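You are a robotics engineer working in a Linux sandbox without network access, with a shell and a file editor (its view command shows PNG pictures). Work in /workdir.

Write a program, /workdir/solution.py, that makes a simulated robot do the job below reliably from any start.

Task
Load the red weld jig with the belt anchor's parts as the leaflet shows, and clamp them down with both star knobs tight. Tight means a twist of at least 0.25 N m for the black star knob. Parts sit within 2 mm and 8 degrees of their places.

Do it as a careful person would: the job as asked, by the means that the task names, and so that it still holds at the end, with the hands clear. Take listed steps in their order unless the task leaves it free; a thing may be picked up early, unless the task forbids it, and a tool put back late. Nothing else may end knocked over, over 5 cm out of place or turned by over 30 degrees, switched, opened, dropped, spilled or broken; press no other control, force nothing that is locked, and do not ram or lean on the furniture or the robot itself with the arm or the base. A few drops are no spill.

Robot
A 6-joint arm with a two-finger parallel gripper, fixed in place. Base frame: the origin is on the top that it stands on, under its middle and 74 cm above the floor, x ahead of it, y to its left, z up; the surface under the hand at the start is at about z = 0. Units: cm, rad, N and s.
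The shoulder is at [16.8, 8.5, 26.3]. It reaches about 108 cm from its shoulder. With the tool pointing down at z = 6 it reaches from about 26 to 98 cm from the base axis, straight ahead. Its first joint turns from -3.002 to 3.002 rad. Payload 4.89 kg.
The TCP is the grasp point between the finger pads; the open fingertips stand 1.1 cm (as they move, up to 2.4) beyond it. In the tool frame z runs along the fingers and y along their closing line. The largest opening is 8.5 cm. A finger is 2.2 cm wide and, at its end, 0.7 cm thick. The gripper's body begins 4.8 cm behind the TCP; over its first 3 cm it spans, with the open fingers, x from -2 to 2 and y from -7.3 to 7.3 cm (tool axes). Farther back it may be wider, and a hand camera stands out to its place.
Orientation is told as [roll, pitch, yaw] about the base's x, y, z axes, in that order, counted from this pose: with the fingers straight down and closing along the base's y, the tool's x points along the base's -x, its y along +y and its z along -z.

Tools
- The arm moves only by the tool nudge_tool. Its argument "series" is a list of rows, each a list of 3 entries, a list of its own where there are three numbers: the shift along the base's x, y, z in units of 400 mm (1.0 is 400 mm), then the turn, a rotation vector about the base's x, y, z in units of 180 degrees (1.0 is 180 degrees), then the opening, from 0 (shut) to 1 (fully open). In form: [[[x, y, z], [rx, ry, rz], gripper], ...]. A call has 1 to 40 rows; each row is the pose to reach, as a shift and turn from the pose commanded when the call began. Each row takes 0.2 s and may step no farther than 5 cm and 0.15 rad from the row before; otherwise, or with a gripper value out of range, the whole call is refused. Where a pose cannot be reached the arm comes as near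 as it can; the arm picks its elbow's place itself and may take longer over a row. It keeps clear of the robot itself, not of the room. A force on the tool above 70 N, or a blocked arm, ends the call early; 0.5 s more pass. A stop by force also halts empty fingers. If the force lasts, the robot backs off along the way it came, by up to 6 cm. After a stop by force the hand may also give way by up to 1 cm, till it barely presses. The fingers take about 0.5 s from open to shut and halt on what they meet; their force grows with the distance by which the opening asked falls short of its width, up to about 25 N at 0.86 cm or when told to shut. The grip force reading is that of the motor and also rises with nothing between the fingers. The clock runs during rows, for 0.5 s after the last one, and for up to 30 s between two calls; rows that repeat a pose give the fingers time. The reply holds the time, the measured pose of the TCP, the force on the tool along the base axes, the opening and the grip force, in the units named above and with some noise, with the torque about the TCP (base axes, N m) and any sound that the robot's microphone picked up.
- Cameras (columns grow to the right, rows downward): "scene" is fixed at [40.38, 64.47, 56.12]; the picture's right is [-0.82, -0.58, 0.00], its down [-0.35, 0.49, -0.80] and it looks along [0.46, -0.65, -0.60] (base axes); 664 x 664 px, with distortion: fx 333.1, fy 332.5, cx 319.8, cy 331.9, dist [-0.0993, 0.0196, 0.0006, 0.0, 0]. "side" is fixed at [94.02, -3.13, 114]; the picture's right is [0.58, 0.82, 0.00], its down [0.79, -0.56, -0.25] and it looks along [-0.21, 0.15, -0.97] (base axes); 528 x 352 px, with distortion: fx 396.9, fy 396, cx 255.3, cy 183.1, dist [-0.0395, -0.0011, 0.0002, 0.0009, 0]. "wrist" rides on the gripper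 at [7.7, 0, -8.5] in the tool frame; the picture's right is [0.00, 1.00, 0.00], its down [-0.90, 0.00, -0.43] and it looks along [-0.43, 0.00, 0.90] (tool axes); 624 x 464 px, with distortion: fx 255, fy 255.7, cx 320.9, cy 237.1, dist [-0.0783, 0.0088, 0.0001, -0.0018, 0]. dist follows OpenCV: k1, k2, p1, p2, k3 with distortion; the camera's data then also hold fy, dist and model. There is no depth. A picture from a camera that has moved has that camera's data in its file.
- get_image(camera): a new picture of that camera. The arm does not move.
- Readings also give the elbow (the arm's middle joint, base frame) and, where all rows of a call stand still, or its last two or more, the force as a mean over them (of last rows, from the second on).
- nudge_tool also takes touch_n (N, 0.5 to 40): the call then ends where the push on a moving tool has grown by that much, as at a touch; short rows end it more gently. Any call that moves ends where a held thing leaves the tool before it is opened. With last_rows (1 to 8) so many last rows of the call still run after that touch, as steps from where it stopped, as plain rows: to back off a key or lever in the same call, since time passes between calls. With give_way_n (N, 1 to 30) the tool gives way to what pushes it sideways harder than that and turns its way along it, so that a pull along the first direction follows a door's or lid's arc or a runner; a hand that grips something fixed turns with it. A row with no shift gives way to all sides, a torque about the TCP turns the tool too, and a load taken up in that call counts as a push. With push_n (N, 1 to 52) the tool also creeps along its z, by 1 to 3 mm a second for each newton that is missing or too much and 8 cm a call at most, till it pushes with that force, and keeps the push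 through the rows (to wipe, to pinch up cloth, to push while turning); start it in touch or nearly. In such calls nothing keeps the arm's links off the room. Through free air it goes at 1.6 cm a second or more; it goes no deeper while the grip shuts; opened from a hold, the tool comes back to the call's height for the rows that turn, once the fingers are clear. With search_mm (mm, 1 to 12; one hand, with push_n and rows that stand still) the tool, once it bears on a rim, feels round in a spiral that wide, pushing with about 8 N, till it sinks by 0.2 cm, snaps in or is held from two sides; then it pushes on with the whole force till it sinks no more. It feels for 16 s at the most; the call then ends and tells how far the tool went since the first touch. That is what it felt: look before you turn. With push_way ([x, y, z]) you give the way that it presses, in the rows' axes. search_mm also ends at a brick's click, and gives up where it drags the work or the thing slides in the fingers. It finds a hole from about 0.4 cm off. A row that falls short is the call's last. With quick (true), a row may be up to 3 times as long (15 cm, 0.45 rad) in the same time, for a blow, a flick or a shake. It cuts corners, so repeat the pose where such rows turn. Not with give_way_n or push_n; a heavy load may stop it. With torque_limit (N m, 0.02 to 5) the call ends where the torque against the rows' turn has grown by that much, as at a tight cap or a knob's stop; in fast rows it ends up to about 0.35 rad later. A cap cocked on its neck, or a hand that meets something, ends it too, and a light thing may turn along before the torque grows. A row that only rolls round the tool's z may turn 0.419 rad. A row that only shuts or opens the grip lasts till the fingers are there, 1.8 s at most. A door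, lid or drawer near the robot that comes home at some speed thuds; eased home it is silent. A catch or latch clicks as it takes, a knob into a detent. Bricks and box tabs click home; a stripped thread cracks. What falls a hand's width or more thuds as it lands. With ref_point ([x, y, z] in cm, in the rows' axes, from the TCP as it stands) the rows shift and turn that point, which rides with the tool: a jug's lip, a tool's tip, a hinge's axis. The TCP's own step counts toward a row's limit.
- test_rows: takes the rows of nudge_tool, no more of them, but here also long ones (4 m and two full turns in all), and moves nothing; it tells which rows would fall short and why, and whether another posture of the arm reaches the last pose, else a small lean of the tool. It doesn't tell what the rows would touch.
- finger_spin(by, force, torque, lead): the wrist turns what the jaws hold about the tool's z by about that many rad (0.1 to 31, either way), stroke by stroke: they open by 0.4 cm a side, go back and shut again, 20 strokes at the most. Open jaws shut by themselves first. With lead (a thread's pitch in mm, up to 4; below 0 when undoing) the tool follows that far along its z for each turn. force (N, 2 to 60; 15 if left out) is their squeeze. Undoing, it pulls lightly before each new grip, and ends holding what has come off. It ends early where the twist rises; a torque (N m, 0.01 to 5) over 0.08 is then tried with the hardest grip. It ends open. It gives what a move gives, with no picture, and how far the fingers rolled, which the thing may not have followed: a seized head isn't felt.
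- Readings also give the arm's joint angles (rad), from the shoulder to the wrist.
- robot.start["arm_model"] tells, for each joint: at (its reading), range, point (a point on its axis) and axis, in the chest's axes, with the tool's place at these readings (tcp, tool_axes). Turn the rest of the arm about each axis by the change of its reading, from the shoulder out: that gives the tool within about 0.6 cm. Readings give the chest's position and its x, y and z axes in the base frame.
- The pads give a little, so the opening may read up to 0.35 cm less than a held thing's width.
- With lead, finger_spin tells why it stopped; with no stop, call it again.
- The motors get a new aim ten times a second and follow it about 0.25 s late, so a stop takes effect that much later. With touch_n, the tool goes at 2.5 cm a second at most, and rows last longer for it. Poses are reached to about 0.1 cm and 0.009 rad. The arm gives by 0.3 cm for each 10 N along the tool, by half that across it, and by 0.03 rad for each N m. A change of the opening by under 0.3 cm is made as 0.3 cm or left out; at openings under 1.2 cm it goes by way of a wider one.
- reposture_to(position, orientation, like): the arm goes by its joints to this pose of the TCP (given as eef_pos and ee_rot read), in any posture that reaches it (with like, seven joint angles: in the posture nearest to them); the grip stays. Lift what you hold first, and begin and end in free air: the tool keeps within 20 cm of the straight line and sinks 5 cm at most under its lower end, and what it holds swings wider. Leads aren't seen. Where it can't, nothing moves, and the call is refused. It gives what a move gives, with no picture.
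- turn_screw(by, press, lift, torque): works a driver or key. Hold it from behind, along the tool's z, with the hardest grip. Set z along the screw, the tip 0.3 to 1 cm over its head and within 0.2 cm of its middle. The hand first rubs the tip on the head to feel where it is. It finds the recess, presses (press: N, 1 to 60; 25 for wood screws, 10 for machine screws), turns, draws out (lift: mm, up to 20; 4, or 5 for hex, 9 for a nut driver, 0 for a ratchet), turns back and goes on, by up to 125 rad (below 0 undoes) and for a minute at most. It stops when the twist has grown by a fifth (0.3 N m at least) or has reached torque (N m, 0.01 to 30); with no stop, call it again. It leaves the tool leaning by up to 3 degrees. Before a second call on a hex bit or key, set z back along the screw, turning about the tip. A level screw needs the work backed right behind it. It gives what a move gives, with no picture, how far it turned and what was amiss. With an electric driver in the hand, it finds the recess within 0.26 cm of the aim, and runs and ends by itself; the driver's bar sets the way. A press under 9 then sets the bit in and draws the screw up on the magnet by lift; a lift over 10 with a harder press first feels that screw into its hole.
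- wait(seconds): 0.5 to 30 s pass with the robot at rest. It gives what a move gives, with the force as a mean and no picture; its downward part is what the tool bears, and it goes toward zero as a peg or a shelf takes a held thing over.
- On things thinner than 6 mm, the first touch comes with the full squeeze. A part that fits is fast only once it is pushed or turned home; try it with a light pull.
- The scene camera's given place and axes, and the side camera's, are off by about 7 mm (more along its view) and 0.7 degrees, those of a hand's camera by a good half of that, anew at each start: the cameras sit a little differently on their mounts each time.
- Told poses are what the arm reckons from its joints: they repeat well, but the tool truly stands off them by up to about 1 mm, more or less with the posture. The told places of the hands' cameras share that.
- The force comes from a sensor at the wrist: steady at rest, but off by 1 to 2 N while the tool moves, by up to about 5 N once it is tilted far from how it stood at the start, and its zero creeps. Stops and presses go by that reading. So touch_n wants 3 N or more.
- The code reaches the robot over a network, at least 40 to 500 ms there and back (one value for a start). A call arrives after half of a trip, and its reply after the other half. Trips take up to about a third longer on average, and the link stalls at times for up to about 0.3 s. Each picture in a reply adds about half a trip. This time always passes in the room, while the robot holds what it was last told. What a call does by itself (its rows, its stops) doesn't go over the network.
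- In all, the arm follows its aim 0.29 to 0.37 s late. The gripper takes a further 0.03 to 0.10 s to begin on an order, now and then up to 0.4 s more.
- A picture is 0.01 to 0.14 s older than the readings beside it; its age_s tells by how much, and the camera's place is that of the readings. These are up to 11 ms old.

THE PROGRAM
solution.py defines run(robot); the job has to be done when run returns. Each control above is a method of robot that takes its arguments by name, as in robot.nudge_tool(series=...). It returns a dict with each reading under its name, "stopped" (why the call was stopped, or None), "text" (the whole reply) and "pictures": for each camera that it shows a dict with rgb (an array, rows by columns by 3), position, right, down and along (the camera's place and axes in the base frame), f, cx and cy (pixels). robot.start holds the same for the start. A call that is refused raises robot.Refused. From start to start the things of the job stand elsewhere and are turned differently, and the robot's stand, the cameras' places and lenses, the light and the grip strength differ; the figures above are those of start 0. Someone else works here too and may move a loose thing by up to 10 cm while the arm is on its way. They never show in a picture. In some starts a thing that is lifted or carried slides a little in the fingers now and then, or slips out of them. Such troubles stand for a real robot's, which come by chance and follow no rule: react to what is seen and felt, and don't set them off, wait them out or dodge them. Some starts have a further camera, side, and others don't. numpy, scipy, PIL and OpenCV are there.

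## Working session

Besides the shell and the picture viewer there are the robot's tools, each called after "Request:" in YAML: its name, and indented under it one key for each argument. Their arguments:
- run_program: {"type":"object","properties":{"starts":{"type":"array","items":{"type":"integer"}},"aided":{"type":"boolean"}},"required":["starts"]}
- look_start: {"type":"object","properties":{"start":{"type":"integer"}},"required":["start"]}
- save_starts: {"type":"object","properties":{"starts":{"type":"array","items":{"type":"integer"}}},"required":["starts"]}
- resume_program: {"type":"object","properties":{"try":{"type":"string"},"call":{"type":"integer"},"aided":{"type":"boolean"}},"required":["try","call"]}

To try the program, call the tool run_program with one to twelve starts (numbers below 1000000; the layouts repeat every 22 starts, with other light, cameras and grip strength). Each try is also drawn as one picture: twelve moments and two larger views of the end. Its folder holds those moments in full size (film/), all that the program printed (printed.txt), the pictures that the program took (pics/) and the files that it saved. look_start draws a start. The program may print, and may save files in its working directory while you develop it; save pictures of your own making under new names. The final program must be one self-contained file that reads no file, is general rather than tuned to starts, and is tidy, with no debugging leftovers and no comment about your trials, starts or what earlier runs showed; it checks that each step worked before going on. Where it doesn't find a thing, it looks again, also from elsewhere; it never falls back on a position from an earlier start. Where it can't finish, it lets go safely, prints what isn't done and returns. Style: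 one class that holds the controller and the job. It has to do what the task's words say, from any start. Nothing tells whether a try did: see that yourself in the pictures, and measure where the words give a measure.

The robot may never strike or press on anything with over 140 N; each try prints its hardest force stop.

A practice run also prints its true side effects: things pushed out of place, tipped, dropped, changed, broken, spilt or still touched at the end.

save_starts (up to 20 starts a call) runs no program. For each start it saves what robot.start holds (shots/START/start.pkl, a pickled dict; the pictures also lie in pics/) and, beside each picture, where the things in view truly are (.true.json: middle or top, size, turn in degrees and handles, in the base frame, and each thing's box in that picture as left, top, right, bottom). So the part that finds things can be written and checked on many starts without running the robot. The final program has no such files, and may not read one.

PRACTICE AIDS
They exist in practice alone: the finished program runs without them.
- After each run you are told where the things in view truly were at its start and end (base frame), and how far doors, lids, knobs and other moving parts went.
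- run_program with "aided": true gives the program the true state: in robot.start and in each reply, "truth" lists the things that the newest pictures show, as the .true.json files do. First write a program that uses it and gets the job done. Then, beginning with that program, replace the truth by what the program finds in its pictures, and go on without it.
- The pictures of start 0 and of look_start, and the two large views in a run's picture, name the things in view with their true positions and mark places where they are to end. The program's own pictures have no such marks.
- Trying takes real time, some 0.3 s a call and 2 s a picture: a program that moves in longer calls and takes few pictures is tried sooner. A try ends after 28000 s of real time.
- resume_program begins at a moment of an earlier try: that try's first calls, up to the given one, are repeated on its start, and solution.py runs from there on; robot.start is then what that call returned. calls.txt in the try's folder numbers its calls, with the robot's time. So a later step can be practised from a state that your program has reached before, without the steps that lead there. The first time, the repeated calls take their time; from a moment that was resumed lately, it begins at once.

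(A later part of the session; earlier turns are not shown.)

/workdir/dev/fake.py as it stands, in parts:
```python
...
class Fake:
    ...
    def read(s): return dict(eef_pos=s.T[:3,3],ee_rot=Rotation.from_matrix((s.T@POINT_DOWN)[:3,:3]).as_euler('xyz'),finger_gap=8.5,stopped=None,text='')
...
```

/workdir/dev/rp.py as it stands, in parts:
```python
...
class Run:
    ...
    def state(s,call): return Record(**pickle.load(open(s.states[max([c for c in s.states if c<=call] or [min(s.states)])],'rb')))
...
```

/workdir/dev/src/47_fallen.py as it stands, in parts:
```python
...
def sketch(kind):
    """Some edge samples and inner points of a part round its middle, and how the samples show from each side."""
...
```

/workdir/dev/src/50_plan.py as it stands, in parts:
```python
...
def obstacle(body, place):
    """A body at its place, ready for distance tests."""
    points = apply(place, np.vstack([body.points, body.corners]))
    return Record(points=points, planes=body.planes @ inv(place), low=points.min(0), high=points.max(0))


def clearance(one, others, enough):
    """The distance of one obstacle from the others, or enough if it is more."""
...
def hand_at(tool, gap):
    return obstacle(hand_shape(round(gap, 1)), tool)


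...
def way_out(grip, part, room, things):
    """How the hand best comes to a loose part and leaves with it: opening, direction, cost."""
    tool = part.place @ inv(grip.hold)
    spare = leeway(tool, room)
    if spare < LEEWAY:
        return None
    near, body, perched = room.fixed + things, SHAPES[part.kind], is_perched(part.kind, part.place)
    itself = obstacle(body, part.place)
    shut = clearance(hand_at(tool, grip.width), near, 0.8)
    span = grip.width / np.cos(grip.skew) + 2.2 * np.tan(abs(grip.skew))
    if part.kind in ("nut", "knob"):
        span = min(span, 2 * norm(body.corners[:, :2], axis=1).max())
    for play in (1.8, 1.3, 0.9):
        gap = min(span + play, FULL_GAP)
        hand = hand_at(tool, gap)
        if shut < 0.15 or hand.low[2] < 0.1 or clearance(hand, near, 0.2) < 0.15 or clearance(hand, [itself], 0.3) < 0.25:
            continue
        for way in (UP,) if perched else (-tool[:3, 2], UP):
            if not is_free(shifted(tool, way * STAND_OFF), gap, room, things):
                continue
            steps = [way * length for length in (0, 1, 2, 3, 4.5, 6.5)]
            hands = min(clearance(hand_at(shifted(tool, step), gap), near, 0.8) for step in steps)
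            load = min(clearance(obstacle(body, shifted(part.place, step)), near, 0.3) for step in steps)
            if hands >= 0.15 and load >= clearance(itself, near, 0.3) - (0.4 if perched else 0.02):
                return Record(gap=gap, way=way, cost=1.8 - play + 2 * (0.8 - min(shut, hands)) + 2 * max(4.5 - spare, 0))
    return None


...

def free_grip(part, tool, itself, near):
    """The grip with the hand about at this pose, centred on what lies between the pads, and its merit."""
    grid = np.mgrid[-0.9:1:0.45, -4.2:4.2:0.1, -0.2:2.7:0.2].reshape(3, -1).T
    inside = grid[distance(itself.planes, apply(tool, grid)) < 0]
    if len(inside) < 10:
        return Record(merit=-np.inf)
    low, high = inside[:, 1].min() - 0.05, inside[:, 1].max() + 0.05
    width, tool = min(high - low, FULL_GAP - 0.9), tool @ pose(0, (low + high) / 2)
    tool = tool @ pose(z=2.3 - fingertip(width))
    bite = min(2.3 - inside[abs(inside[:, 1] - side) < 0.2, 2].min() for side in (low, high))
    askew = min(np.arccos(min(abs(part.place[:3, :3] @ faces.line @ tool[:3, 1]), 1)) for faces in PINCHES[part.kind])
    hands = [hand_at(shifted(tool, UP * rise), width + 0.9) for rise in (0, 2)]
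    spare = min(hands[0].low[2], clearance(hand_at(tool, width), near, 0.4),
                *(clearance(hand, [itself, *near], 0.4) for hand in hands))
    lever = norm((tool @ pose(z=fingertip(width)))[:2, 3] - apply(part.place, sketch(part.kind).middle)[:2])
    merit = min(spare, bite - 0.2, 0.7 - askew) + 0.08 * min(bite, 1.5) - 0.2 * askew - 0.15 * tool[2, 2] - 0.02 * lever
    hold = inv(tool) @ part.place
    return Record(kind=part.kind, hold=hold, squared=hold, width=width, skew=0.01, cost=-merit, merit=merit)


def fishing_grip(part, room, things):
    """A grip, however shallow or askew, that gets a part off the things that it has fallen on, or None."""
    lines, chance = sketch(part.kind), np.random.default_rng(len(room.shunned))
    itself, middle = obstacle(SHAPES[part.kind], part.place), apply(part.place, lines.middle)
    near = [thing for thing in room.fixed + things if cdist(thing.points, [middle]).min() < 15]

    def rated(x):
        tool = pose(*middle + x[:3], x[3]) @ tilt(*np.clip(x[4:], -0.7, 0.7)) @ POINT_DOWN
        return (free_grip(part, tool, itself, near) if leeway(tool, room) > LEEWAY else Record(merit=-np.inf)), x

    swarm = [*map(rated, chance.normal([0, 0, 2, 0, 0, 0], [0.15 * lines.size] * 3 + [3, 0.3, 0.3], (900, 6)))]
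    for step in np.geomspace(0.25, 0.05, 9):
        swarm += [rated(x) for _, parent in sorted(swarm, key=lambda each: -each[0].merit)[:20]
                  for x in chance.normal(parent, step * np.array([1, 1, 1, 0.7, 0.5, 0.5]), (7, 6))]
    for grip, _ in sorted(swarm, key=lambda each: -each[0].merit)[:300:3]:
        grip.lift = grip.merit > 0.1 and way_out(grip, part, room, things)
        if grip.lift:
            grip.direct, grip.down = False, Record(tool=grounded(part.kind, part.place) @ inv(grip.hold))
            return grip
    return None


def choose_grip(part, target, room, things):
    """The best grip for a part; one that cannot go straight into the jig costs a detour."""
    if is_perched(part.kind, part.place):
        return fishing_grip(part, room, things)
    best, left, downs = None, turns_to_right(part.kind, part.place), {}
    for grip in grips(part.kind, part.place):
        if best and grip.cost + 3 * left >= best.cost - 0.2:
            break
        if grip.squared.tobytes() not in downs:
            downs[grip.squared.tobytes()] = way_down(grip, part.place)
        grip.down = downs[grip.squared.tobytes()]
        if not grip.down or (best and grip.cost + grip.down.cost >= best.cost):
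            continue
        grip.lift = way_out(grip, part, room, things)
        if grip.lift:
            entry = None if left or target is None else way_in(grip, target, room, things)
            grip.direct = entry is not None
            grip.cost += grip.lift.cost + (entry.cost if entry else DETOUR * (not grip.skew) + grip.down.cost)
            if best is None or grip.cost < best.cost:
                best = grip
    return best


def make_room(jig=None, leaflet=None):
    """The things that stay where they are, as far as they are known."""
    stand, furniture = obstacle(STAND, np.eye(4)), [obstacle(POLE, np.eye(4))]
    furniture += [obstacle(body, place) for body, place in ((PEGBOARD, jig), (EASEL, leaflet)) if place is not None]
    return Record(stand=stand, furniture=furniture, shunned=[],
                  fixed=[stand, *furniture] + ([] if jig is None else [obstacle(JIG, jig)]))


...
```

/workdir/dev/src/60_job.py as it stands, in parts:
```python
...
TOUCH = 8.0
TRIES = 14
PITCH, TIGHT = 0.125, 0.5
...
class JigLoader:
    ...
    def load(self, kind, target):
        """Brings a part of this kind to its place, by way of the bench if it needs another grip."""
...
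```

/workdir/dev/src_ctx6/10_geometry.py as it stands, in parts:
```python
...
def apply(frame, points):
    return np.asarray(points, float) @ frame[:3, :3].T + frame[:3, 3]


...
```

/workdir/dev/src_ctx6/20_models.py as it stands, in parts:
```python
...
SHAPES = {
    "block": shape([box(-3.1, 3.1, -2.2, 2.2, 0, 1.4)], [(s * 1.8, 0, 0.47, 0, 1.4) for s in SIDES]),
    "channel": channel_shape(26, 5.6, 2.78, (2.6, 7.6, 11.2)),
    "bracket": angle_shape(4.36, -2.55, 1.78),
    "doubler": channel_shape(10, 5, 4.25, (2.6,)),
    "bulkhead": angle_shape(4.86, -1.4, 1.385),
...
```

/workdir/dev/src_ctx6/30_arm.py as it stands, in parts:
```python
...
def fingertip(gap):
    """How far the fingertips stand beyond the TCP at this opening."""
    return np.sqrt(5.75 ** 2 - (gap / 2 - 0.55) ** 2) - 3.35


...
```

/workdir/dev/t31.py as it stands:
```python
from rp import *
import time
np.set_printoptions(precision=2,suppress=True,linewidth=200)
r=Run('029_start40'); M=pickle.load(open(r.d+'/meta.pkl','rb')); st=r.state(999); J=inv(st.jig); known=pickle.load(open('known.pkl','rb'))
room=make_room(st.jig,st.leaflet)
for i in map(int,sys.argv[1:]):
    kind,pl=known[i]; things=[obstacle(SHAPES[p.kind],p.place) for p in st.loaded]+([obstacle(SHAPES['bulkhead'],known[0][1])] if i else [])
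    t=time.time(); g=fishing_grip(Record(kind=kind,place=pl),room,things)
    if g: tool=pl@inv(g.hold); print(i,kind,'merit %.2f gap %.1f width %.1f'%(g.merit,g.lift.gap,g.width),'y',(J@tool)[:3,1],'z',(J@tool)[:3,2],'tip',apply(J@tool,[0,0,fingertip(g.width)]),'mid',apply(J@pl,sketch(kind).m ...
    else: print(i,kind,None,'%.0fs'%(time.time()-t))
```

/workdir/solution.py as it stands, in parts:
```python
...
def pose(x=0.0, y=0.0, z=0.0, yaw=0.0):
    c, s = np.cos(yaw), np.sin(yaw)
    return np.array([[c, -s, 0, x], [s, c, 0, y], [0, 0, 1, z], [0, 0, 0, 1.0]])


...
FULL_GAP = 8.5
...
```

```bash
cd /workdir/runs/032_start40; grep -vE 'guarded|  jig|let go|seen|picked|TOUCH|reopen' log.txt | cut -c1-220 | tail -120
```

```text
[123 t323 r1] LOAD 6 bulkhead
[123 t323 r1]  pick bulkhead [ 29.57 -28.81] lean 0 w 0.2 skew 0.0 gap 2.0 cost 0.1 lee 8.2 direct
[132 t343 r24]   hold bulkhead sup 0.54 d [0.03 0.16 0.  ] [ 0.  0. -0.] gap 0.22
[134 t353 r33]   lower True calls 1 left 0.00 aside [-0.11 -0.02]
[137 t357 r38]   seat bulkhead [0.05 0.04 0.02] yaw -0.1 sup 0.84
[137 t357 r38] LOAD 7 bulkhead
[137 t357 r38]  pick bulkhead [80.21 -8.91] lean 0 w 0.2 skew 0.0 gap 2.0 cost 0.1 lee 7.5 direct
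[149 t385 r68]  SLIP bulkhead in jig [ 6.85  1.98 15.41]
[151 t388 r71]  SETBACK Setback('the bulkhead slipped from the fingers')
[159 t410 r107]   fallen bulkhead views 4 merit 0.71 mid [7.66 0.45 7.08] down [ 0.81 -0.18 -0.55] perched True truth [array([ 9.41, -0.08,  2.3 ]), array([7.71, 0.31, 7.  ])]
[159 t410 r119]  pick bulkhead [ 67.65 -13.29] lean 11 w 0.3 skew 0.0 gap 2.1 cost -0.6 lee 9.0 park
[166 t450 r151]  park
[171 t466 r172]  SETBACK Setback('the bulkhead does not go in')
[175 t473 r181]   find ['bulkhead'] -> [('bulkhead', [34.2, -27.1], 0.53, 'DOWN', [-0.0, -1.0, -0.0])]
[175 t473 r182]  pick bulkhead [ 34.15 -27.13] lean 58 w 0.2 skew 0.0 gap 2.0 cost 8.7 lee 8.7 park
[182 t493 r203]  park
[187 t511 r231]  SETBACK Setback('the bulkhead does not go in')
[191 t518 r242]   find ['bulkhead'] -> [('bulkhead', [38.7, -30.0], 0.53, 'DOWN', [-1.0, -0.0, -0.0])]
[191 t518 r245]  pick bulkhead [ 38.72 -30.02] lean 58 w 0.2 skew 0.0 gap 2.0 cost 6.2 lee 9.0 park
[198 t541 r262]  park
[203 t555 r277]  SETBACK Setback('the bulkhead does not go in')
[207 t562 r284]   find ['bulkhead'] -> [('bulkhead', [34.0, -31.2], 0.56)]
[207 t562 r284]  pick bulkhead [ 33.97 -31.23] lean 0 w 0.2 skew 0.0 gap 2.0 cost 0.1 lee 8.5 direct
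[214 t581 r302]   ! nudge_tool eef_pos: [34.94, -31.91, 12.43] ft_force: [0.5, -0.4, -0.1] ft_torque: [0.05, 0.09, 0.0] finger_gap: 0.0 finger_force: 24.5 stopped in row 8: the held thing left the tool
[214 t584 r302]  SLIP bulkhead in jig [-25.05 -16.5   12.43]
[216 t587 r306]  SETBACK Setback('the bulkhead slipped from the fingers')
[224 t606 r338]   fallen bulkhead views 4 merit 0.66 mid [-22.71 -17.55   1.4 ] down [ 0.   -1.    0.03] perched False truth [array([-22.69, -17.69,   1.4 ])]
[224 t606 r339]   find ['bulkhead'] -> [('bulkhead', [35.5, -31.9], 0.58, 'DOWN', [-0.0, -1.0, -0.0])]
[224 t606 r341]  pick bulkhead [ 35.53 -31.93] lean 58 w 0.2 skew 0.0 gap 2.0 cost 8.7 lee 9.3 park
[226 t626 r355]  SETBACK Setback('the bulkhead is not where it was')
[230 t636 r366]   find ['bulkhead'] -> [('bulkhead', [42.7, -32.1], 0.65, 'DOWN', [-0.0, -1.0, -0.0])]
[230 t636 r368]  pick bulkhead [ 42.71 -32.08] lean 58 w 0.2 skew 0.0 gap 2.0 cost 8.7 lee 8.0 park
[237 t656 r387]  park
[242 t673 r412]  SETBACK Setback('the bulkhead does not go in')
[246 t680 r421]   find ['bulkhead'] -> [('bulkhead', [36.6, -30.9], 0.58, 'DOWN', [1.0, -0.0, -0.0])]
[246 t680 r424]  pick bulkhead [ 36.57 -30.87] lean 52 w 0.2 skew 0.0 gap 2.0 cost 6.2 lee 8.3 park
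[253 t699 r441]  park
[258 t714 r458]  SETBACK Setback('the bulkhead does not go in')
[262 t723 r468]   find ['bulkhead'] -> [('bulkhead', [38.0, -31.3], 0.64)]
[262 t723 r468]  pick bulkhead [ 37.97 -31.33] lean 0 w 0.2 skew 0.0 gap 2.0 cost 0.1 lee 8.1 direct
[271 t747 r493]   hold bulkhead sup 0.63 d [-0.    0.16  0.  ] [ 0. -0. -0.] gap 0.22
[280 t776 r534]   lower True calls 8 left -0.04 aside [ 0.17 -0.18]
[283 t780 r541]   seat bulkhead [-0.01 -0.01 -0.  ] yaw -0.1 sup 0.81
[283 t780 r541] LOAD 8 tube
[283 t780 r543]  pick tube [56.87 -4.98] lean 0 w 2.0 skew 0.0 gap 3.8 cost 0.7 lee 8.8 direct
[292 t800 r565]   hold tube sup 0.72 d [-0.08  0.15 -0.01] [0. 0. 0.] gap 1.96
[294 t808 r575]   lower True calls 1 left 0.02 aside [ 0.08 -0.11]
[297 t812 r582]   seat tube [-0.03 -0.02  0.01] yaw -0.1 sup 0.74
[297 t812 r582] LOAD 9 tube
[297 t812 r583]  pick tube [ 98.58 -28.91] lean 17 w 2.0 skew 0.0 gap 3.8 cost 1.0 lee 5.0 direct
[309 t840 r608]  SLIP tube in jig [ 3.13 -0.14 15.72]
[311 t843 r611]  SETBACK Setback('the tube slipped from the fingers')
[319 t864 r647]   fallen tube views 4 merit 0.74 mid [5.32 0.46 5.64] down [ 0.    0.02 -1.  ] perched True truth [array([ 7.61, -0.09,  5.3 ]), array([5.21, 0.31, 5.5 ])]
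[319 t864 r673]  TROUBLE Trouble('the tube cannot be gripped')
[321 t897 r696] END
```

```bash
cd /workdir/dev; ls ../runs/032_start40/st* ../runs/032_start40/v3*; cat > t32.py <<'EOF'
from rp import *
import time
np.set_printoptions(precision=2,suppress=True,linewidth=200)
r=Run('032_start40'); st=r.state(999); J=inv(st.jig); room=make_room(st.jig,st.leaflet)
e=pickle.load(open(r.d+'/v321.pkl','rb'))
kind,pl=[p for p in e['loose'] if p[0]=='tube'][0]; things=[obstacle(SHAPES[k],p) for k,p in e['loaded']]
known=pickle.load(open('known.pkl','rb')); st2=Run('029_start40').state(999)
th2=[obstacle(SHAPES[p.kind],p.place) for p in st2.loaded]+[obstacle(SHAPES['bulkhead'],known[0][1])]
cases=[(kind,pl,things),(*known[2],th2),(*known[8],th2)]
pickle.dump((st.jig,st.leaflet,cases),open('cases.pkl','wb'))
src=open('src/50_plan.py').read(); a=src.index('def free_grip'); b=src.index('def choose_grip'); src=src[a:b]
play=sys.argv[1]
src=src.replace('width + 0.9','width + '+play).replace("    for grip, _ in sorted(swarm, key=lambda each: -each[0].merit)[:300:3]:","    return max(swarm,key=lambda each: each[0].merit)[0]\n    for grip in []:").replace('merit=merit)','merit=merit,spare=spare,bite=bite,askew=askew)')
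exec(src)
for kind,pl,th in cases:
    g=fishing_grip(Record(kind=kind,place=pl),room,th); tool=pl@inv(g.hold)
    print(play,kind,'merit %.2f spare %.2f bite %.2f askew %.2f width %.1f'%(g.merit,g.spare,g.bite,g.askew,g.width),'y',(J@tool)[:3,1],'z',(J@tool)[:3,2],'tip',apply(J@tool,[0,0,fingertip(g.width)]),'mid',apply(J@pl,sketch(kind).middle),flush=True)
EOF
export OMP_NUM_THREADS=1 OPENBLAS_NUM_THREADS=1; python3 t32.py 0.9 > o1.txt & python3 t32.py 0.35; wait; cat o1.txt
```

```text
../runs/032_start40/st06_c123.pkl
../runs/032_start40/st07_c137.pkl
../runs/032_start40/st07_c151.pkl
../runs/032_start40/st07_c171.pkl
../runs/032_start40/st07_c187.pkl
../runs/032_start40/st07_c203.pkl
../runs/032_start40/st07_c216.pkl
../runs/032_start40/st07_c226.pkl
../runs/032_start40/st07_c242.pkl
../runs/032_start40/st07_c258.pkl
../runs/032_start40/st08_c283.pkl
../runs/032_start40/st09_c297.pkl
../runs/032_start40/st09_c311.pkl
../runs/032_start40/v313.pkl
../runs/032_start40/v315.pkl
../runs/032_start40/v317.pkl
../runs/032_start40/v319.pkl
../runs/032_start40/v321.pkl
0.35 tube merit 0.29 spare 0.13 bite 0.70 askew 0.04 width 1.8 y [ 0.26 -0.96 -0.03] z [-0.14 -0.   -0.99] tip [3.89 0.09 6.98] mid [5.32 0.46 5.64]
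0.35 nut merit 0.14 spare 0.01 bite 0.30 askew 0.13 width 1.9 y [0.31 0.93 0.21] z [ 0.    0.22 -0.98] tip [-8.28  0.54  4.23] mid [-9.05  0.83  4.04]
0.35 tube merit 0.25 spare 0.11 bite 0.30 askew 0.04 width 1.9 y [ 0.98 -0.19 -0.01] z [ 0.06  0.33 -0.94] tip [ 6.16 -0.19  4.9 ] mid [ 6.13 -0.33  4.38]
0.9 tube merit 0.29 spare 0.16 bite 0.70 askew 0.12 width 1.3 y [ 0.17 -0.99  0.  ] z [-0.33 -0.06 -0.94] tip [3.45 0.12 7.18] mid [5.32 0.46 5.64]
0.9 nut merit 0.06 spare -0.10 bite 0.30 askew 0.04 width 1.9 y [ 0.91 -0.34  0.24] z [ 0.23 -0.07 -0.97] tip [-9.11  0.77  4.2 ] mid [-9.05  0.83  4.04]
0.9 tube merit 0.21 spare 0.08 bite 0.30 askew 0.06 width 2.0 y [-0.99  0.17  0.02] z [-0.09 -0.43 -0.9 ] tip [ 5.95 -1.14  4.86] mid [ 6.13 -0.33  4.38]
```

```bash
cd /workdir/dev; python3 - <<'EOF'
def rep(path, a, b):
    s=open(path).read(); assert s.count(a)==1,(a,s.count(a)); open(path,'w').write(s.replace(a,b))
P='src/50_plan.py'; J='src/60_job.py'
rep(P,"""    for play in (1.8, 1.3, 0.9):
        gap = min(span + play, FULL_GAP)
        hand = hand_at(tool, gap)
        if shut < 0.15 or hand.low[2] < 0.1 or clearance(hand, near, 0.2) < 0.15 or clearance(hand, [itself], 0.3) < 0.25:
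            continue
""","""    for play, margin in ((1.8, 0.15), (1.3, 0.15), (0.9, 0.15), *[(0.6, -0.03)] * int(perched)):
        gap = min(span + play, FULL_GAP)
        hand = hand_at(tool, gap)
        if min(shut, hand.low[2] + 0.05, clearance(hand, near, 0.2), clearance(hand, [itself], 0.3) - 0.1) < margin:
            continue
""")
rep(P,"if hands >= 0.15 and load","if hands >= margin and load")
rep(P,"np.mgrid[-0.9:1:0.45,","np.mgrid[-1.35:1.4:0.45,")
rep(P,"""    width, tool = min(high - low, FULL_GAP - 0.9), tool @ pose(0, (low + high) / 2)
""","""    width, tool = min(high - low, FULL_GAP - 0.6), tool @ pose(0, (low + high) / 2)
""")
rep(P,"""    bite = min(2.3 - inside[abs(inside[:, 1] - side) < 0.2, 2].min() for side in (low, high))
""","""    bite = min(2.3 - inside[(abs(inside[:, 1] - side) < 0.2) & (abs(inside[:, 0]) < 1), 2].min(initial=3) for side in (low, high))
""")
rep(P,"width + 0.9) for rise in (0, 2)]","width + 0.6) for rise in (0, 2)]")
rep(P,"""                *(clearance(hand, [itself, *near], 0.4) for hand in hands))
""","""                *(min(clearance(hand, near, 0.4), 1.5 * clearance(hand, [itself], 0.4)) for hand in hands))
""")
rep(J,"TRIES = 14","TRIES = 20")
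EOF
cat > t32.py <<'EOF'
from rp import *
np.set_printoptions(precision=2,suppress=True,linewidth=200)
jig,leaf,cases=pickle.load(open('cases.pkl','rb')); room=make_room(jig,leaf); J=inv(jig)
for kind,pl,th in cases:
    g=fishing_grip(Record(kind=kind,place=pl),room,th)
    if not g: print(kind,None); continue
    tool=pl@inv(g.hold)
    print(kind,'merit %.2f gap %.1f width %.1f'%(g.merit,g.lift.gap,g.width),'y',(J@tool)[:3,1],'z',(J@tool)[:3,2],'tip',apply(J@tool,[0,0,fingertip(g.width)]),'mid',apply(J@pl,sketch(kind).middle),flush=True)
EOF
export OMP_NUM_THREADS=1 OPENBLAS_NUM_THREADS=1; python3 t31.py 0 3 4 9 > o1.txt & python3 t32.py; wait; cat o1.txt;  ./build.sh /workdir/runs/032_start40/st09_c311.pkl; cat >> ../solution.py <<'EOF'
DROPS.update({13: (0, -0.5, 0), 14: (0.5, 0.5, 0), 16: (0, 0, 0), 18: (-3, 0, 0)})
EOF
```

```text
tube merit 0.25 gap 2.5 width 1.9 y [-0.59  0.81  0.  ] z [ 0.3   0.22 -0.93] tip [5.27 0.43 7.5 ] mid [5.32 0.46 5.64]
nut None
tube merit 0.25 gap 2.5 width 1.9 y [ 0.97 -0.19 -0.15] z [-0.08  0.32 -0.95] tip [ 6.2  -0.33  4.91] mid [ 6.13 -0.33  4.38]
0 bulkhead merit 0.66 gap 2.1 width 0.3 y [-1.   -0.03 -0.01] z [ 0.01 -0.01 -1.  ] tip [-6.31 -0.02  5.31] mid [-6.93  0.05  4.42] 17s
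3 nut merit 0.50 gap 3.9 width 2.1 y [-0.98 -0.2   0.08] z [-0.08 -0.   -1.  ] tip [7.26 5.25 3.82] mid [7.5  4.37 4.27] 15s
4 strap merit 0.67 gap 4.0 width 2.2 y [-1.  0.  0.] z [-0.  0. -1.] tip [ 9.38 -3.53  6.56] mid [ 9.36 -3.53  4.87] 11s
9 plate merit 0.64 gap 6.8 width 5.0 y [-0.35  0.89 -0.29] z [ 0.11 -0.27 -0.96] tip [ 1.84 10.16  1.42] mid [ 1.63 10.24  1.84] 14s
```

Request:
resume_program:
  try: "032_start40"
  call: 311
  aided: true

```text
start 40: the program ran to its end; ended at 2559 s after 483 calls; force stops 0; side effects: none; picture: runs/033_start40/film.png
truly, at the start (base frame, cm): long channel middle [50.3, -32.6, 1.4], turned -9.0 degrees; deep doubler middle [25.8, -20.7, 2.1], turned 20.0 degrees; shallow closing plate middle [95.6, 0.1, 0.8], turned -161.0 degrees; copper backing block middle [31.9, -35.8, 0.7], turned 5.0 degrees; black bulkhead middle [29.6, -28.9, 2.0], turned -85.0 degrees; gold angle bracket middle [28.9, -7.0, 2.0], turned 50.0 degrees; crush tube middle [56.9, -5.1, 2.0], turned -143.0 degrees; square weld nut middle [36.2, -4.6, 0.5], turned -66.0 degrees; square weld nut middle [42.0, 0.8, 0.5], turned 3.0 degrees; yellow strap clamp middle [17.0, -6.7, 0.7], turned -88.0 degrees; copper backing block middle [85.3, -22.5, 0.7], turned 127.0 degrees; black bulkhead middle [80.2, -9.0, 2.0], turned 135.0 degrees; gold angle bracket middle [103.5, -18.2, 2.0], turned 59.0 degrees; crush tube middle [98.6, -29.0, 2.0], turned 70.0 degrees; square weld nut middle [100.5, -8.2, 0.5], turned -24.0 degrees; square weld nut middle [66.7, -1.2, 0.5], turned 168.0 degrees
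truly, at the end (base frame, cm): long channel middle [60.0, -15.6, 4.5], turned -180.0 degrees; deep doubler middle [60.0, -15.6, 5.5], turned 0.0 degrees; shallow closing plate middle [60.0, -15.6, 8.4], turned -180.0 degrees; copper backing block middle [69.4, -15.5, 2.3], turned 1.0 degrees; black bulkhead middle [52.4, -15.6, 5.3], turned -90.0 degrees; gold angle bracket middle [53.0, -10.5, 5.0], turned -179.0 degrees; crush tube middle [57.4, -15.5, 5.6], turned -147.0 degrees; square weld nut middle [67.0, -10.1, 3.7], turned 173.0 degrees; square weld nut middle [71.2, -15.5, 3.8], turned -90.0 degrees; yellow strap clamp middle [69.4, -20.9, 6.5], turned -1.0 degrees; black bulkhead middle [34.4, -32.8, 2.0], turned -147.0 degrees; gold angle bracket middle [67.0, -10.5, 5.0], turned 180.0 degrees; crush tube middle [62.6, -15.5, 5.6], turned 51.0 degrees; square weld nut middle [53.0, -10.1, 3.7], turned 91.0 degrees; square weld nut middle [48.8, -15.5, 3.8], turned -179.0 degrees; yellow strap clamp middle [50.6, -20.9, 6.5], turned 0.0 degrees
```

```bash
cd /workdir/runs/033_start40; grep -vE 'guarded|  jig|let go|seen|TOUCH' log.txt | cut -c1-200 | tail -100
```

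```text
[498 t1421 r1086]  park
[503 t1432 r1098]  SETBACK Setback('the plate does not go in')
[507 t1441 r1108]   find ['plate'] -> [('plate', [34.0, -27.9], 0.52)]
[507 t1441 r1108]  pick plate [ 34.   -27.94] lean 0 w 5.0 skew 0.0 gap 6.8 cost 0.4 lee 8.5 direct
[514 t1461 r1126]  picked gap 5.0 F [0.8, -0.8, -2.6]
[516 t1466 r1133]   hold plate sup 0.58 d [-0.09  0.14 -0.02] [-0.  -0.1 -0.1] gap 5.0
[518 t1472 r1141]   lower True calls 1 left -0.02 aside [-0.03 -0.01]
[521 t1476 r1148]   seat plate [-0.01 -0.02  0.05] yaw -0.1 sup 0.75
[521 t1476 r1148] LOAD 15 strap
[521 t1476 r1148]  pick strap [ 73.35 -34.12] lean 0 w 2.2 skew 0.0 gap 4.0 cost 0.5 lee 7.8 direct
[528 t1492 r1161]  picked gap 2.18 F [0.8, -0.7, -2.3]
[530 t1498 r1170]   hold strap sup 0.82 d [ 0.07  0.14 -0.  ] [ 0.  -0.  -0.1] gap 2.18
[539 t1526 r1203]   lower True calls 8 left -0.03 aside [ 0.1 -0.1]
[542 t1530 r1207]   seat strap [-0.04  0.04  0.  ] yaw 0.2 sup 0.86
[542 t1530 r1207] LOAD 16 strap
[542 t1530 r1207]  pick strap [16.88 -6.58] lean 45 w 2.2 skew 0.0 gap 4.0 cost 2.5 lee 8.8 direct
[549 t1547 r1225]  picked gap 2.18 F [-0.4, 2.0, -2.9]
[554 t1558 r1235]  SLIP strap in jig [ 9.4  -3.74 13.71]
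[556 t1562 r1238]  SETBACK Setback('the strap slipped from the fingers')
[564 t1583 r1270]   fallen strap views 4 merit 0.61 mid [ 8.89 -3.7   5.18] down [0.01 0.99 0.15] perched True truth [array([ 8.91, -3.69,  5.1 ])]
[564 t1583 r1281]  pick strap [ 68.87 -19.79] lean 1 w 2.3 skew 0.0 gap 4.1 cost -0.7 lee 8.2 park
[571 t1625 r1316]  picked gap 2.18 F [1.1, -0.4, -2.4]
[571 t1625 r1316]  park
[576 t1639 r1331]  SETBACK Setback('the strap does not go in')
[580 t1646 r1339]   find ['strap'] -> [('strap', [81.8, 1.6], 0.8, 'DOWN', [-0.0, -0.0, 1.0])]
[580 t1646 r1342]  pick strap [81.82  1.56] lean 58 w 2.2 skew 0.0 gap 4.0 cost 9.4 lee 5.9 park
[587 t1668 r1358]  picked gap 2.18 F [4.4, 1.7, 0.1]
[587 t1668 r1358]  park
[592 t1686 r1374]  SETBACK Setback('the strap does not go in')
[596 t1692 r1382]   find ['strap'] -> [('strap', [82.3, -2.8], 0.8, 'DOWN', [-0.0, -1.0, -0.0])]
[596 t1692 r1384]  pick strap [82.3  -2.83] lean 58 w 2.2 skew 0.0 gap 4.0 cost 8.4 lee 7.9 park
[603 t1714 r1402]  picked gap 2.18 F [4.4, 0.7, 1.2]
[603 t1714 r1402]  park
[608 t1728 r1419]  SETBACK Setback('the strap does not go in')
[612 t1734 r1427]   find ['strap'] -> [('strap', [84.0, -1.5], 0.87)]
[612 t1734 r1427]  pick strap [83.97 -1.46] lean 0 w 2.2 skew 0.0 gap 4.0 cost 0.5 lee 5.6 direct
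[619 t1752 r1439]  picked gap 2.18 F [1.2, -0.9, -1.9]
[621 t1755 r1444]   hold strap sup 0.90 d [-0.08  0.14 -0.01] [ 0.  -0.  -0.1] gap 2.18
[623 t1763 r1450]   lower True calls 1 left 0.04 aside [ 0.1  -0.03]
[626 t1768 r1455]   seat strap [-0.04  0.02  0.  ] yaw -0.2 sup 0.91
[626 t1768 r1455] LOAD 17 knob
[626 t1768 r1456]  pick knob [ 20.72 -31.55] lean 0 w 3.7 skew 0.0 gap 5.5 cost 0.0 lee 5.9 direct
[633 t1787 r1474]  picked gap 3.77 F [0.3, 0.3, -0.6]
[635 t1790 r1480]   hold knob sup 0.57 d [-0.01  0.14  0.  ] [-0.  0.  0.] gap 3.77
[640 t1802 r1492]   lower True calls 1 left 0.92 aside [0.14 0.01]
[643 t1805 r1543]   ! finger_spin eef_pos: [50.62, -21.02, 10.97] ft_force: [1.1, 0.0, -0.1] mean force: [0.96, -0.05, -0.05] ft_torque: [-0.02, 0.16, 0.0] finger_gap: 5.51 finger_force: 0.1 fingers r
[644 t1869 r1609]   ! finger_spin eef_pos: [50.53, -20.96, 10.77] ft_force: [0.5, -0.1, 0.2] mean force: [1.01, 0.02, -0.13] ft_torque: [0.01, 0.07, 0.0] finger_gap: 5.51 finger_force: 0.1 fingers rol
[645 t1935 r1664]   ! finger_spin eef_pos: [50.59, -21.01, 10.72] ft_force: [1.1, -0.5, 0.4] mean force: [0.98, -0.27, 0.45] ft_torque: [0.07, 0.16, 0.0] finger_gap: 5.51 finger_force: 0.0 fingers rol
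[648 t1977 r1671]   seat knob [0.03 0.01 0.02] yaw 2.8 sup 0.82
[648 t1977 r1671] LOAD 18 knob
[648 t1977 r1672]  pick knob [ 77.18 -17.01] lean 0 w 3.7 skew -0.4 gap 5.9 cost 2.7 lee 7.2 park
[655 t1994 r1688]  picked gap 4.14 F [0.7, -0.1, -0.4]
[655 t1994 r1688]  park
[660 t2006 r1700]  SETBACK Setback('the knob does not go in')
[664 t2012 r1710]   find ['knob'] -> [('knob', [82.0, -1.4], 0.75)]
[664 t2012 r1710]  pick knob [81.96 -1.36] lean 0 w 3.7 skew 0.0 gap 5.5 cost 0.0 lee 6.0 direct
[671 t2029 r1727]  picked gap 3.77 F [0.7, -0.3, -0.7]
[676 t2039 r1736]  SLIP knob in jig [ 6.46 -5.5  14.22]
[678 t2042 r1738]  SETBACK Setback('the knob slipped from the fingers')
[686 t2061 r1772]   fallen knob views 4 merit 0.71 mid [ 4.62 -5.06  3.55] down [-0.85 -0.53 -0.01] perched True truth []
[686 t2061 r1811]  pick knob [ 63.79 -19.54] lean 31 w 3.7 skew 0.0 gap 5.0 cost -0.6 lee 7.9 park
[693 t2109 r1846]  picked gap 3.74 F [2.7, 0.8, 0.5]
[693 t2109 r1846]  park
[698 t2123 r1864]  SETBACK Setback('the knob does not go in')
[702 t2131 r1873]   find ['knob'] -> [('knob', [80.9, 0.0], 0.51, 'DOWN', [-0.0, 1.0, -0.0])]
[702 t2131 r1873]  pick knob [80.86  0.04] lean 45 w 4.1 skew 0.0 gap 5.9 cost 13.7 lee 4.8 park
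[709 t2150 r1890]  picked gap 4.22 F [2.6, 2.9, 0.4]
[709 t2150 r1890]  park
[710 t2150 r1896]   ! nudge_tool eef_pos: [88.87, -4.35, 11.1] ft_force: [2.5, -0.5, 1.2] ft_torque: [0.01, 0.36, 0.13] finger_gap: 0.0 finger_force: 22.6 stopped in row 29: the held thing left the to
[710 t2157 r1896]  SLIP knob in jig [28.88 11.07 11.1 ]
[712 t2160 r1899]  SETBACK Setback('the knob slipped from the fingers')
[720 t2182 r1931]   fallen knob views 4 merit 0.78 mid [25.4  18.37  1.47] down [-0.01 -0.01  1.  ] perched False truth []
[720 t2182 r1932]   find ['knob'] -> [('knob', [85.4, 3.0], 0.58, 'DOWN', [-0.0, -0.0, 1.0])]
[720 t2182 r1938]  pick knob [85.43  2.97] lean 45 w 4.1 skew 0.0 gap 5.9 cost 16.2 lee 6.3 park
[727 t2220 r1963]  picked gap 4.14 F [3.0, 2.0, 1.9]
[727 t2220 r1963]  park
[732 t2239 r1984]  SETBACK Setback('the knob does not go in')
[736 t2248 r1995]   find ['knob'] -> [('knob', [81.1, -2.4], 0.49, 'DOWN', [-0.0, 1.0, -0.0])]
[736 t2248 r1996]  pick knob [81.12 -2.43] lean 38 w 4.1 skew 0.0 gap 5.9 cost 13.8 lee 4.7 park
[743 t2269 r2013]  picked gap 4.22 F [-1.2, -0.5, -3.0]
[743 t2269 r2013]  park
[746 t2275 r2025]   ! LEANT t: 2279.0 eef_pos: [81.48, -3.63, 5.36] ee_rot: [0.016, 0.909, -2.299] ft_force: [4.4, -1.0, 2.0] ft_torque: [-0.13, 0.56, 0.43] finger_gap: 4.22 finger_force: 30.1 joint a
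[746 t2275 r2025]   ! nudge_tool eef_pos: [81.48, -3.63, 5.36] ft_force: [4.4, -1.0, 2.0] ft_torque: [-0.13, 0.56, 0.43] finger_gap: 4.22 finger_force: 30.1 the forearm leant on something, up to 80 N 
[748 t2283 r2029]  SETBACK Setback('the knob does not go in')
[752 t2292 r2038]   find ['knob'] -> [('knob', [82.9, -2.0], 0.74)]
[752 t2292 r2038]  pick knob [82.93 -2.04] lean 0 w 3.7 skew 0.0 gap 5.5 cost 0.0 lee 5.7 direct
[759 t2306 r2051]   ! nudge_tool eef_pos: [82.87, -2.05, 8.16] ft_force: [0.6, -0.7, 0.4] ft_torque: [0.09, 0.1, 0.01] finger_gap: 0.0 finger_force: 22.3 hardest press of base, trunk or arm so far: 80
[759 t2308 r2051]  SLIP knob in jig [22.88 13.37  8.16]
[761 t2312 r2054]  SETBACK Setback('the knob slipped from the fingers')
[769 t2334 r2086]   fallen knob views 4 merit 0.82 mid [22.94 13.48  1.34] down [-0.   -0.01 -1.  ] perched False truth []
[769 t2334 r2088]   find ['knob'] -> [('knob', [82.9, -1.9], 0.74)]
[769 t2334 r2088]  pick knob [82.94 -1.93] lean 0 w 3.7 skew 0.0 gap 5.5 cost 0.0 lee 5.7 direct
[776 t2365 r2112]  picked gap 3.77 F [1.2, -1.1, -0.8]
[778 t2368 r2117]   hold knob sup 0.59 d [-0.12  0.12 -0.01] [-0.  0.  0.] gap 3.77
[783 t2380 r2130]   lower True calls 1 left 0.68 aside [0.11 0.07]
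[786 t2383 r2198]   ! finger_spin eef_pos: [69.36, -21.03, 10.85] ft_force: [0.9, -0.3, 0.4] mean force: [0.71, -0.38, 0.09] ft_torque: [0.04, 0.12, 0.02] finger_gap: 5.51 finger_force: 0.1 hardest pr
[787 t2449 r2260]   ! finger_spin eef_pos: [69.31, -21.02, 10.67] ft_force: [0.7, -0.6, 0.0] mean force: [0.84, -0.31, 0.07] ft_torque: [0.07, 0.09, 0.02] finger_gap: 5.51 finger_force: 0.0 hardest pr
[788 t2516 r2318]   ! finger_spin eef_pos: [69.42, -21.02, 10.75] ft_force: [0.9, -0.3, -0.5] mean force: [1.07, -0.49, -0.31] ft_torque: [0.02, 0.13, 0.03] finger_gap: 5.51 finger_force: 0.0 hardest 
[791 t2555 r2324]   seat knob [0.03 0.04 0.04] yaw -0.4 sup 0.82
[793 t2558 r2328] END
```

```bash
cd /workdir/runs/033_start40; grep -vE 'guarded|  jig|seen|TOUCH' log.txt | cut -c1-200 | head -62; grep -E '^\[74[4-7] ' log.txt | cut -c1-900
```

```text
[311 t847 r423] LOAD 9 tube
[319 t868 r457]   fallen tube views 4 merit 0.76 mid [  4.47 -13.07   0.96] down [ 0.74 -0.67 -0.01] perched False truth [array([  4.51, -13.19,   0.9 ])]
[319 t868 r457]   find ['tube'] -> [('tube', [63.9, -26.5], 0.51, 'DOWN', [1.0, -0.0, -0.0])]
[319 t868 r461]  pick tube [ 63.94 -26.53] lean 58 w 2.0 skew 0.0 gap 3.8 cost 6.4 lee 8.5 park
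[321 t890 r476]  SETBACK Setback('the tube is not where it was')
[325 t901 r487]   find ['tube'] -> []
[333 t923 r520]   fallen tube views 4 merit 0.63 mid [  4.48 -13.06   1.02] down [ 0.59  0.81 -0.01] perched False truth [array([  4.51, -13.19,   0.9 ])]
[333 t923 r521]   find ['tube'] -> [('tube', [63.9, -26.5], 0.39, 'DOWN', [1.0, -0.0, -0.0])]
[333 t923 r525]  pick tube [ 63.93 -26.55] lean 45 w 2.0 skew 0.0 gap 3.8 cost 6.6 lee 8.4 park
[340 t960 r551]  picked gap 1.85 F [3.3, 2.7, 0.7]
[340 t960 r551]  park
[343 t972 r566]   let go at [-19.97 -16.01  -0.01] [  -0.2   -0.3 -103.6] F [-2.2, -3.2, -2.6] gap 4.8
[345 t976 r570]  SETBACK Setback('the tube does not go in')
[349 t984 r580]   find ['tube'] -> [('tube', [40.0, -31.4], 0.73)]
[349 t984 r580]  pick tube [ 40.   -31.36] lean 0 w 2.0 skew 0.0 gap 3.8 cost 0.1 lee 8.4 direct
[356 t1004 r599]  picked gap 2.0 F [-0.2, 0.2, -1.6]
[358 t1008 r604]   hold tube sup 0.74 d [-0.03  0.15 -0.  ] [-0.  0.  0.] gap 2.0
[360 t1016 r612]   lower True calls 1 left 0.09 aside [ 0.12 -0.09]
[360 t1016 r612]   let go at [ 2.7  -0.08  3.57] [ 0.  -0.  -0.1] F [5.2, -4.8, 1.5] gap 3.2
[363 t1020 r617]   seat tube [-0.03 -0.    0.01] yaw 0.0 sup 0.77
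[363 t1020 r617] LOAD 10 nut
[363 t1020 r620]  pick nut [66.72 -1.14] lean 0 w 1.9 skew 0.0 gap 3.7 cost 0.9 lee 7.9 direct
[370 t1038 r635]  picked gap 1.92 F [0.4, -0.2, -1.1]
[372 t1042 r640]   hold nut sup 0.77 d [-0.09  0.18 -0.  ] [ 0.  0. -0.] gap 1.92
[374 t1050 r650]   lower True calls 1 left 0.02 aside [ 0.1  -0.04]
[374 t1050 r650]   let go at [-11.07  -0.06   3.29] [ 0.  -0.5  0.2] F [3.9, -0.8, 2.4] gap 2.6
[377 t1054 r657]   seat nut [-0.03  0.01 -0.01] yaw 0.3 sup 0.92
[377 t1054 r657] LOAD 11 nut
[377 t1054 r659]  pick nut [41.99  0.94] lean 0 w 1.9 skew 0.0 gap 3.7 cost 0.9 lee 7.1 direct
[383 t1073 r675]   reopen from gap 0.0
[385 t1077 r679]  SETBACK Setback('the fingers did not close on the nut')
[389 t1084 r688]   find ['nut', 'nut'] -> [('nut', [36.2, -4.5], 0.64), ('nut', [49.1, 0.7], 0.63)]
[389 t1084 r690]  pick nut [49.11  0.75] lean 0 w 1.9 skew 0.0 gap 3.7 cost 0.9 lee 7.7 direct
[396 t1106 r711]  picked gap 1.92 F [0.7, -0.4, -1.0]
[398 t1109 r720]   hold nut sup 0.70 d [0.04 0.16 0.  ] [ 0.  0. -0.] gap 1.92
[400 t1118 r732]   lower True calls 1 left 0.30 aside [ 0.08 -0.06]
[400 t1118 r732]   let go at [11.3  -0.08  3.55] [-0.4 -0.2 -0.3] F [4.1, -1.3, -0.3] gap 2.6
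[403 t1121 r739]   seat nut [-0.06 -0.   -0.  ] yaw 0.0 sup 0.92
[403 t1121 r739] LOAD 12 nut
[403 t1121 r740]  pick nut [100.49  -8.1 ] lean 9 w 1.9 skew 0.0 gap 3.7 cost 1.2 lee 5.4 direct
[410 t1144 r761]  picked gap 1.89 F [0.5, -1.0, -0.7]
[412 t1152 r776]   hold nut sup 0.77 d [0.04 0.15 0.  ] [ 0.  0. -0.] gap 1.89
[414 t1161 r788]   lower True calls 1 left 0.05 aside [ 0.06 -0.07]
[414 t1161 r788]   let go at [-6.9   5.3   3.28] [ -0.2   0.1 180. ] F [2.0, 0.1, 0.3] gap 3.1
[417 t1165 r794]   seat nut [-0.04  0.04 -0.03] yaw 0.1 sup 0.90
[417 t1165 r794] LOAD 13 nut
[417 t1165 r795]  pick nut [36.18 -4.49] lean 9 w 1.9 skew 0.0 gap 3.7 cost 1.3 lee 9.7 direct
[424 t1183 r812]  picked gap 1.92 F [0.2, -0.2, -1.2]
[429 t1194 r823]  SLIP nut in jig [ 6.99  4.62 13.75]
[429 t1194 r823]   let go at [ 6.98  4.83 11.03] [ -0.2   0.2 -90. ] F [1.1, 0.8, -0.1] gap 0.0
[431 t1198 r826]  SETBACK Setback('the nut slipped from the fingers')
[439 t1219 r855]   fallen nut views 4 merit 0.81 mid [6.99 5.4  3.8 ] down [ 0.02  0.02 -1.  ] perched True truth [array([7.01, 5.31, 3.7 ]), array([7.01, 4.91, 5.  ])]
[439 t1219 r875]  pick nut [ 66.99 -10.02] lean 8 w 1.9 skew 0.0 gap 3.7 cost -0.5 lee 8.3 park
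[446 t1268 r911]  picked gap 1.92 F [0.1, -0.9, -1.6]
[446 t1268 r911]  park
[449 t1278 r921]   let go at [21.98 11.95  0.13] [ -1.6  -1.  126.8] F [0.2, -0.8, 2.5] gap 4.7
[451 t1282 r924]  SETBACK Setback('the nut does not go in')
[455 t1289 r934]   find ['nut'] -> [('nut', [82.1, -3.4], 0.67)]
[455 t1289 r935]  pick nut [82.05 -3.41] lean 0 w 1.9 skew 0.0 gap 3.7 cost 0.7 lee 5.9 direct
[462 t1307 r951]  picked gap 1.92 F [0.1, -0.2, -1.2]
[464 t1310 r957]   hold nut sup 0.80 d [-0.06  0.17 -0.  ] [-0.  0.  0.] gap 1.92
[466 t1318 r966]   lower True calls 1 left 0.03 aside [ 0.09 -0.02]
[746 t2275 r2025]   ! LEANT t: 2279.0 eef_pos: [81.48, -3.63, 5.36] ee_rot: [0.016, 0.909, -2.299] ft_force: [4.4, -1.0, 2.0] ft_torque: [-0.13, 0.56, 0.43] finger_gap: 4.22 finger_force: 30.1 joint angles: [-0.483, 0.949, 0.0, 1.672, 2.948, 0.705, 1.976] elbow: [36.89, -15.41, 51.01] joints allow a turn about the tool's z of: [1.047, -4.887] the forearm leant on something, up to 80 N chest position: [-0.0, 0.01, 26.29] chest axes: [[1.0, 0.0, 0.0], [0.0, 1.0, 0.0], [0.0, 0.0, 1.0]] hardest press of base, trunk or arm so far: 80 N stops so far: 1 stopped in row 10: the arm was blocked (forearm on something outside); the commanded pose is now the measured one
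[746 t2275 r2025]   ! nudge_tool eef_pos: [81.48, -3.63, 5.36] ft_force: [4.4, -1.0, 2.0] ft_torque: [-0.13, 0.56, 0.43] finger_gap: 4.22 finger_force: 30.1 the forearm leant on something, up to 80 N hardest press of base, trunk or arm so far: 80 N stops so far: 1 stopped in row 10: the arm was blocked (forearm on something outside)
[746 t2279 r2025]   let go at [22.9  13.3   2.86] [ -0.3  -0.5 -42.4] F [4.4, -1.0, 2.0] gap 6.9
```

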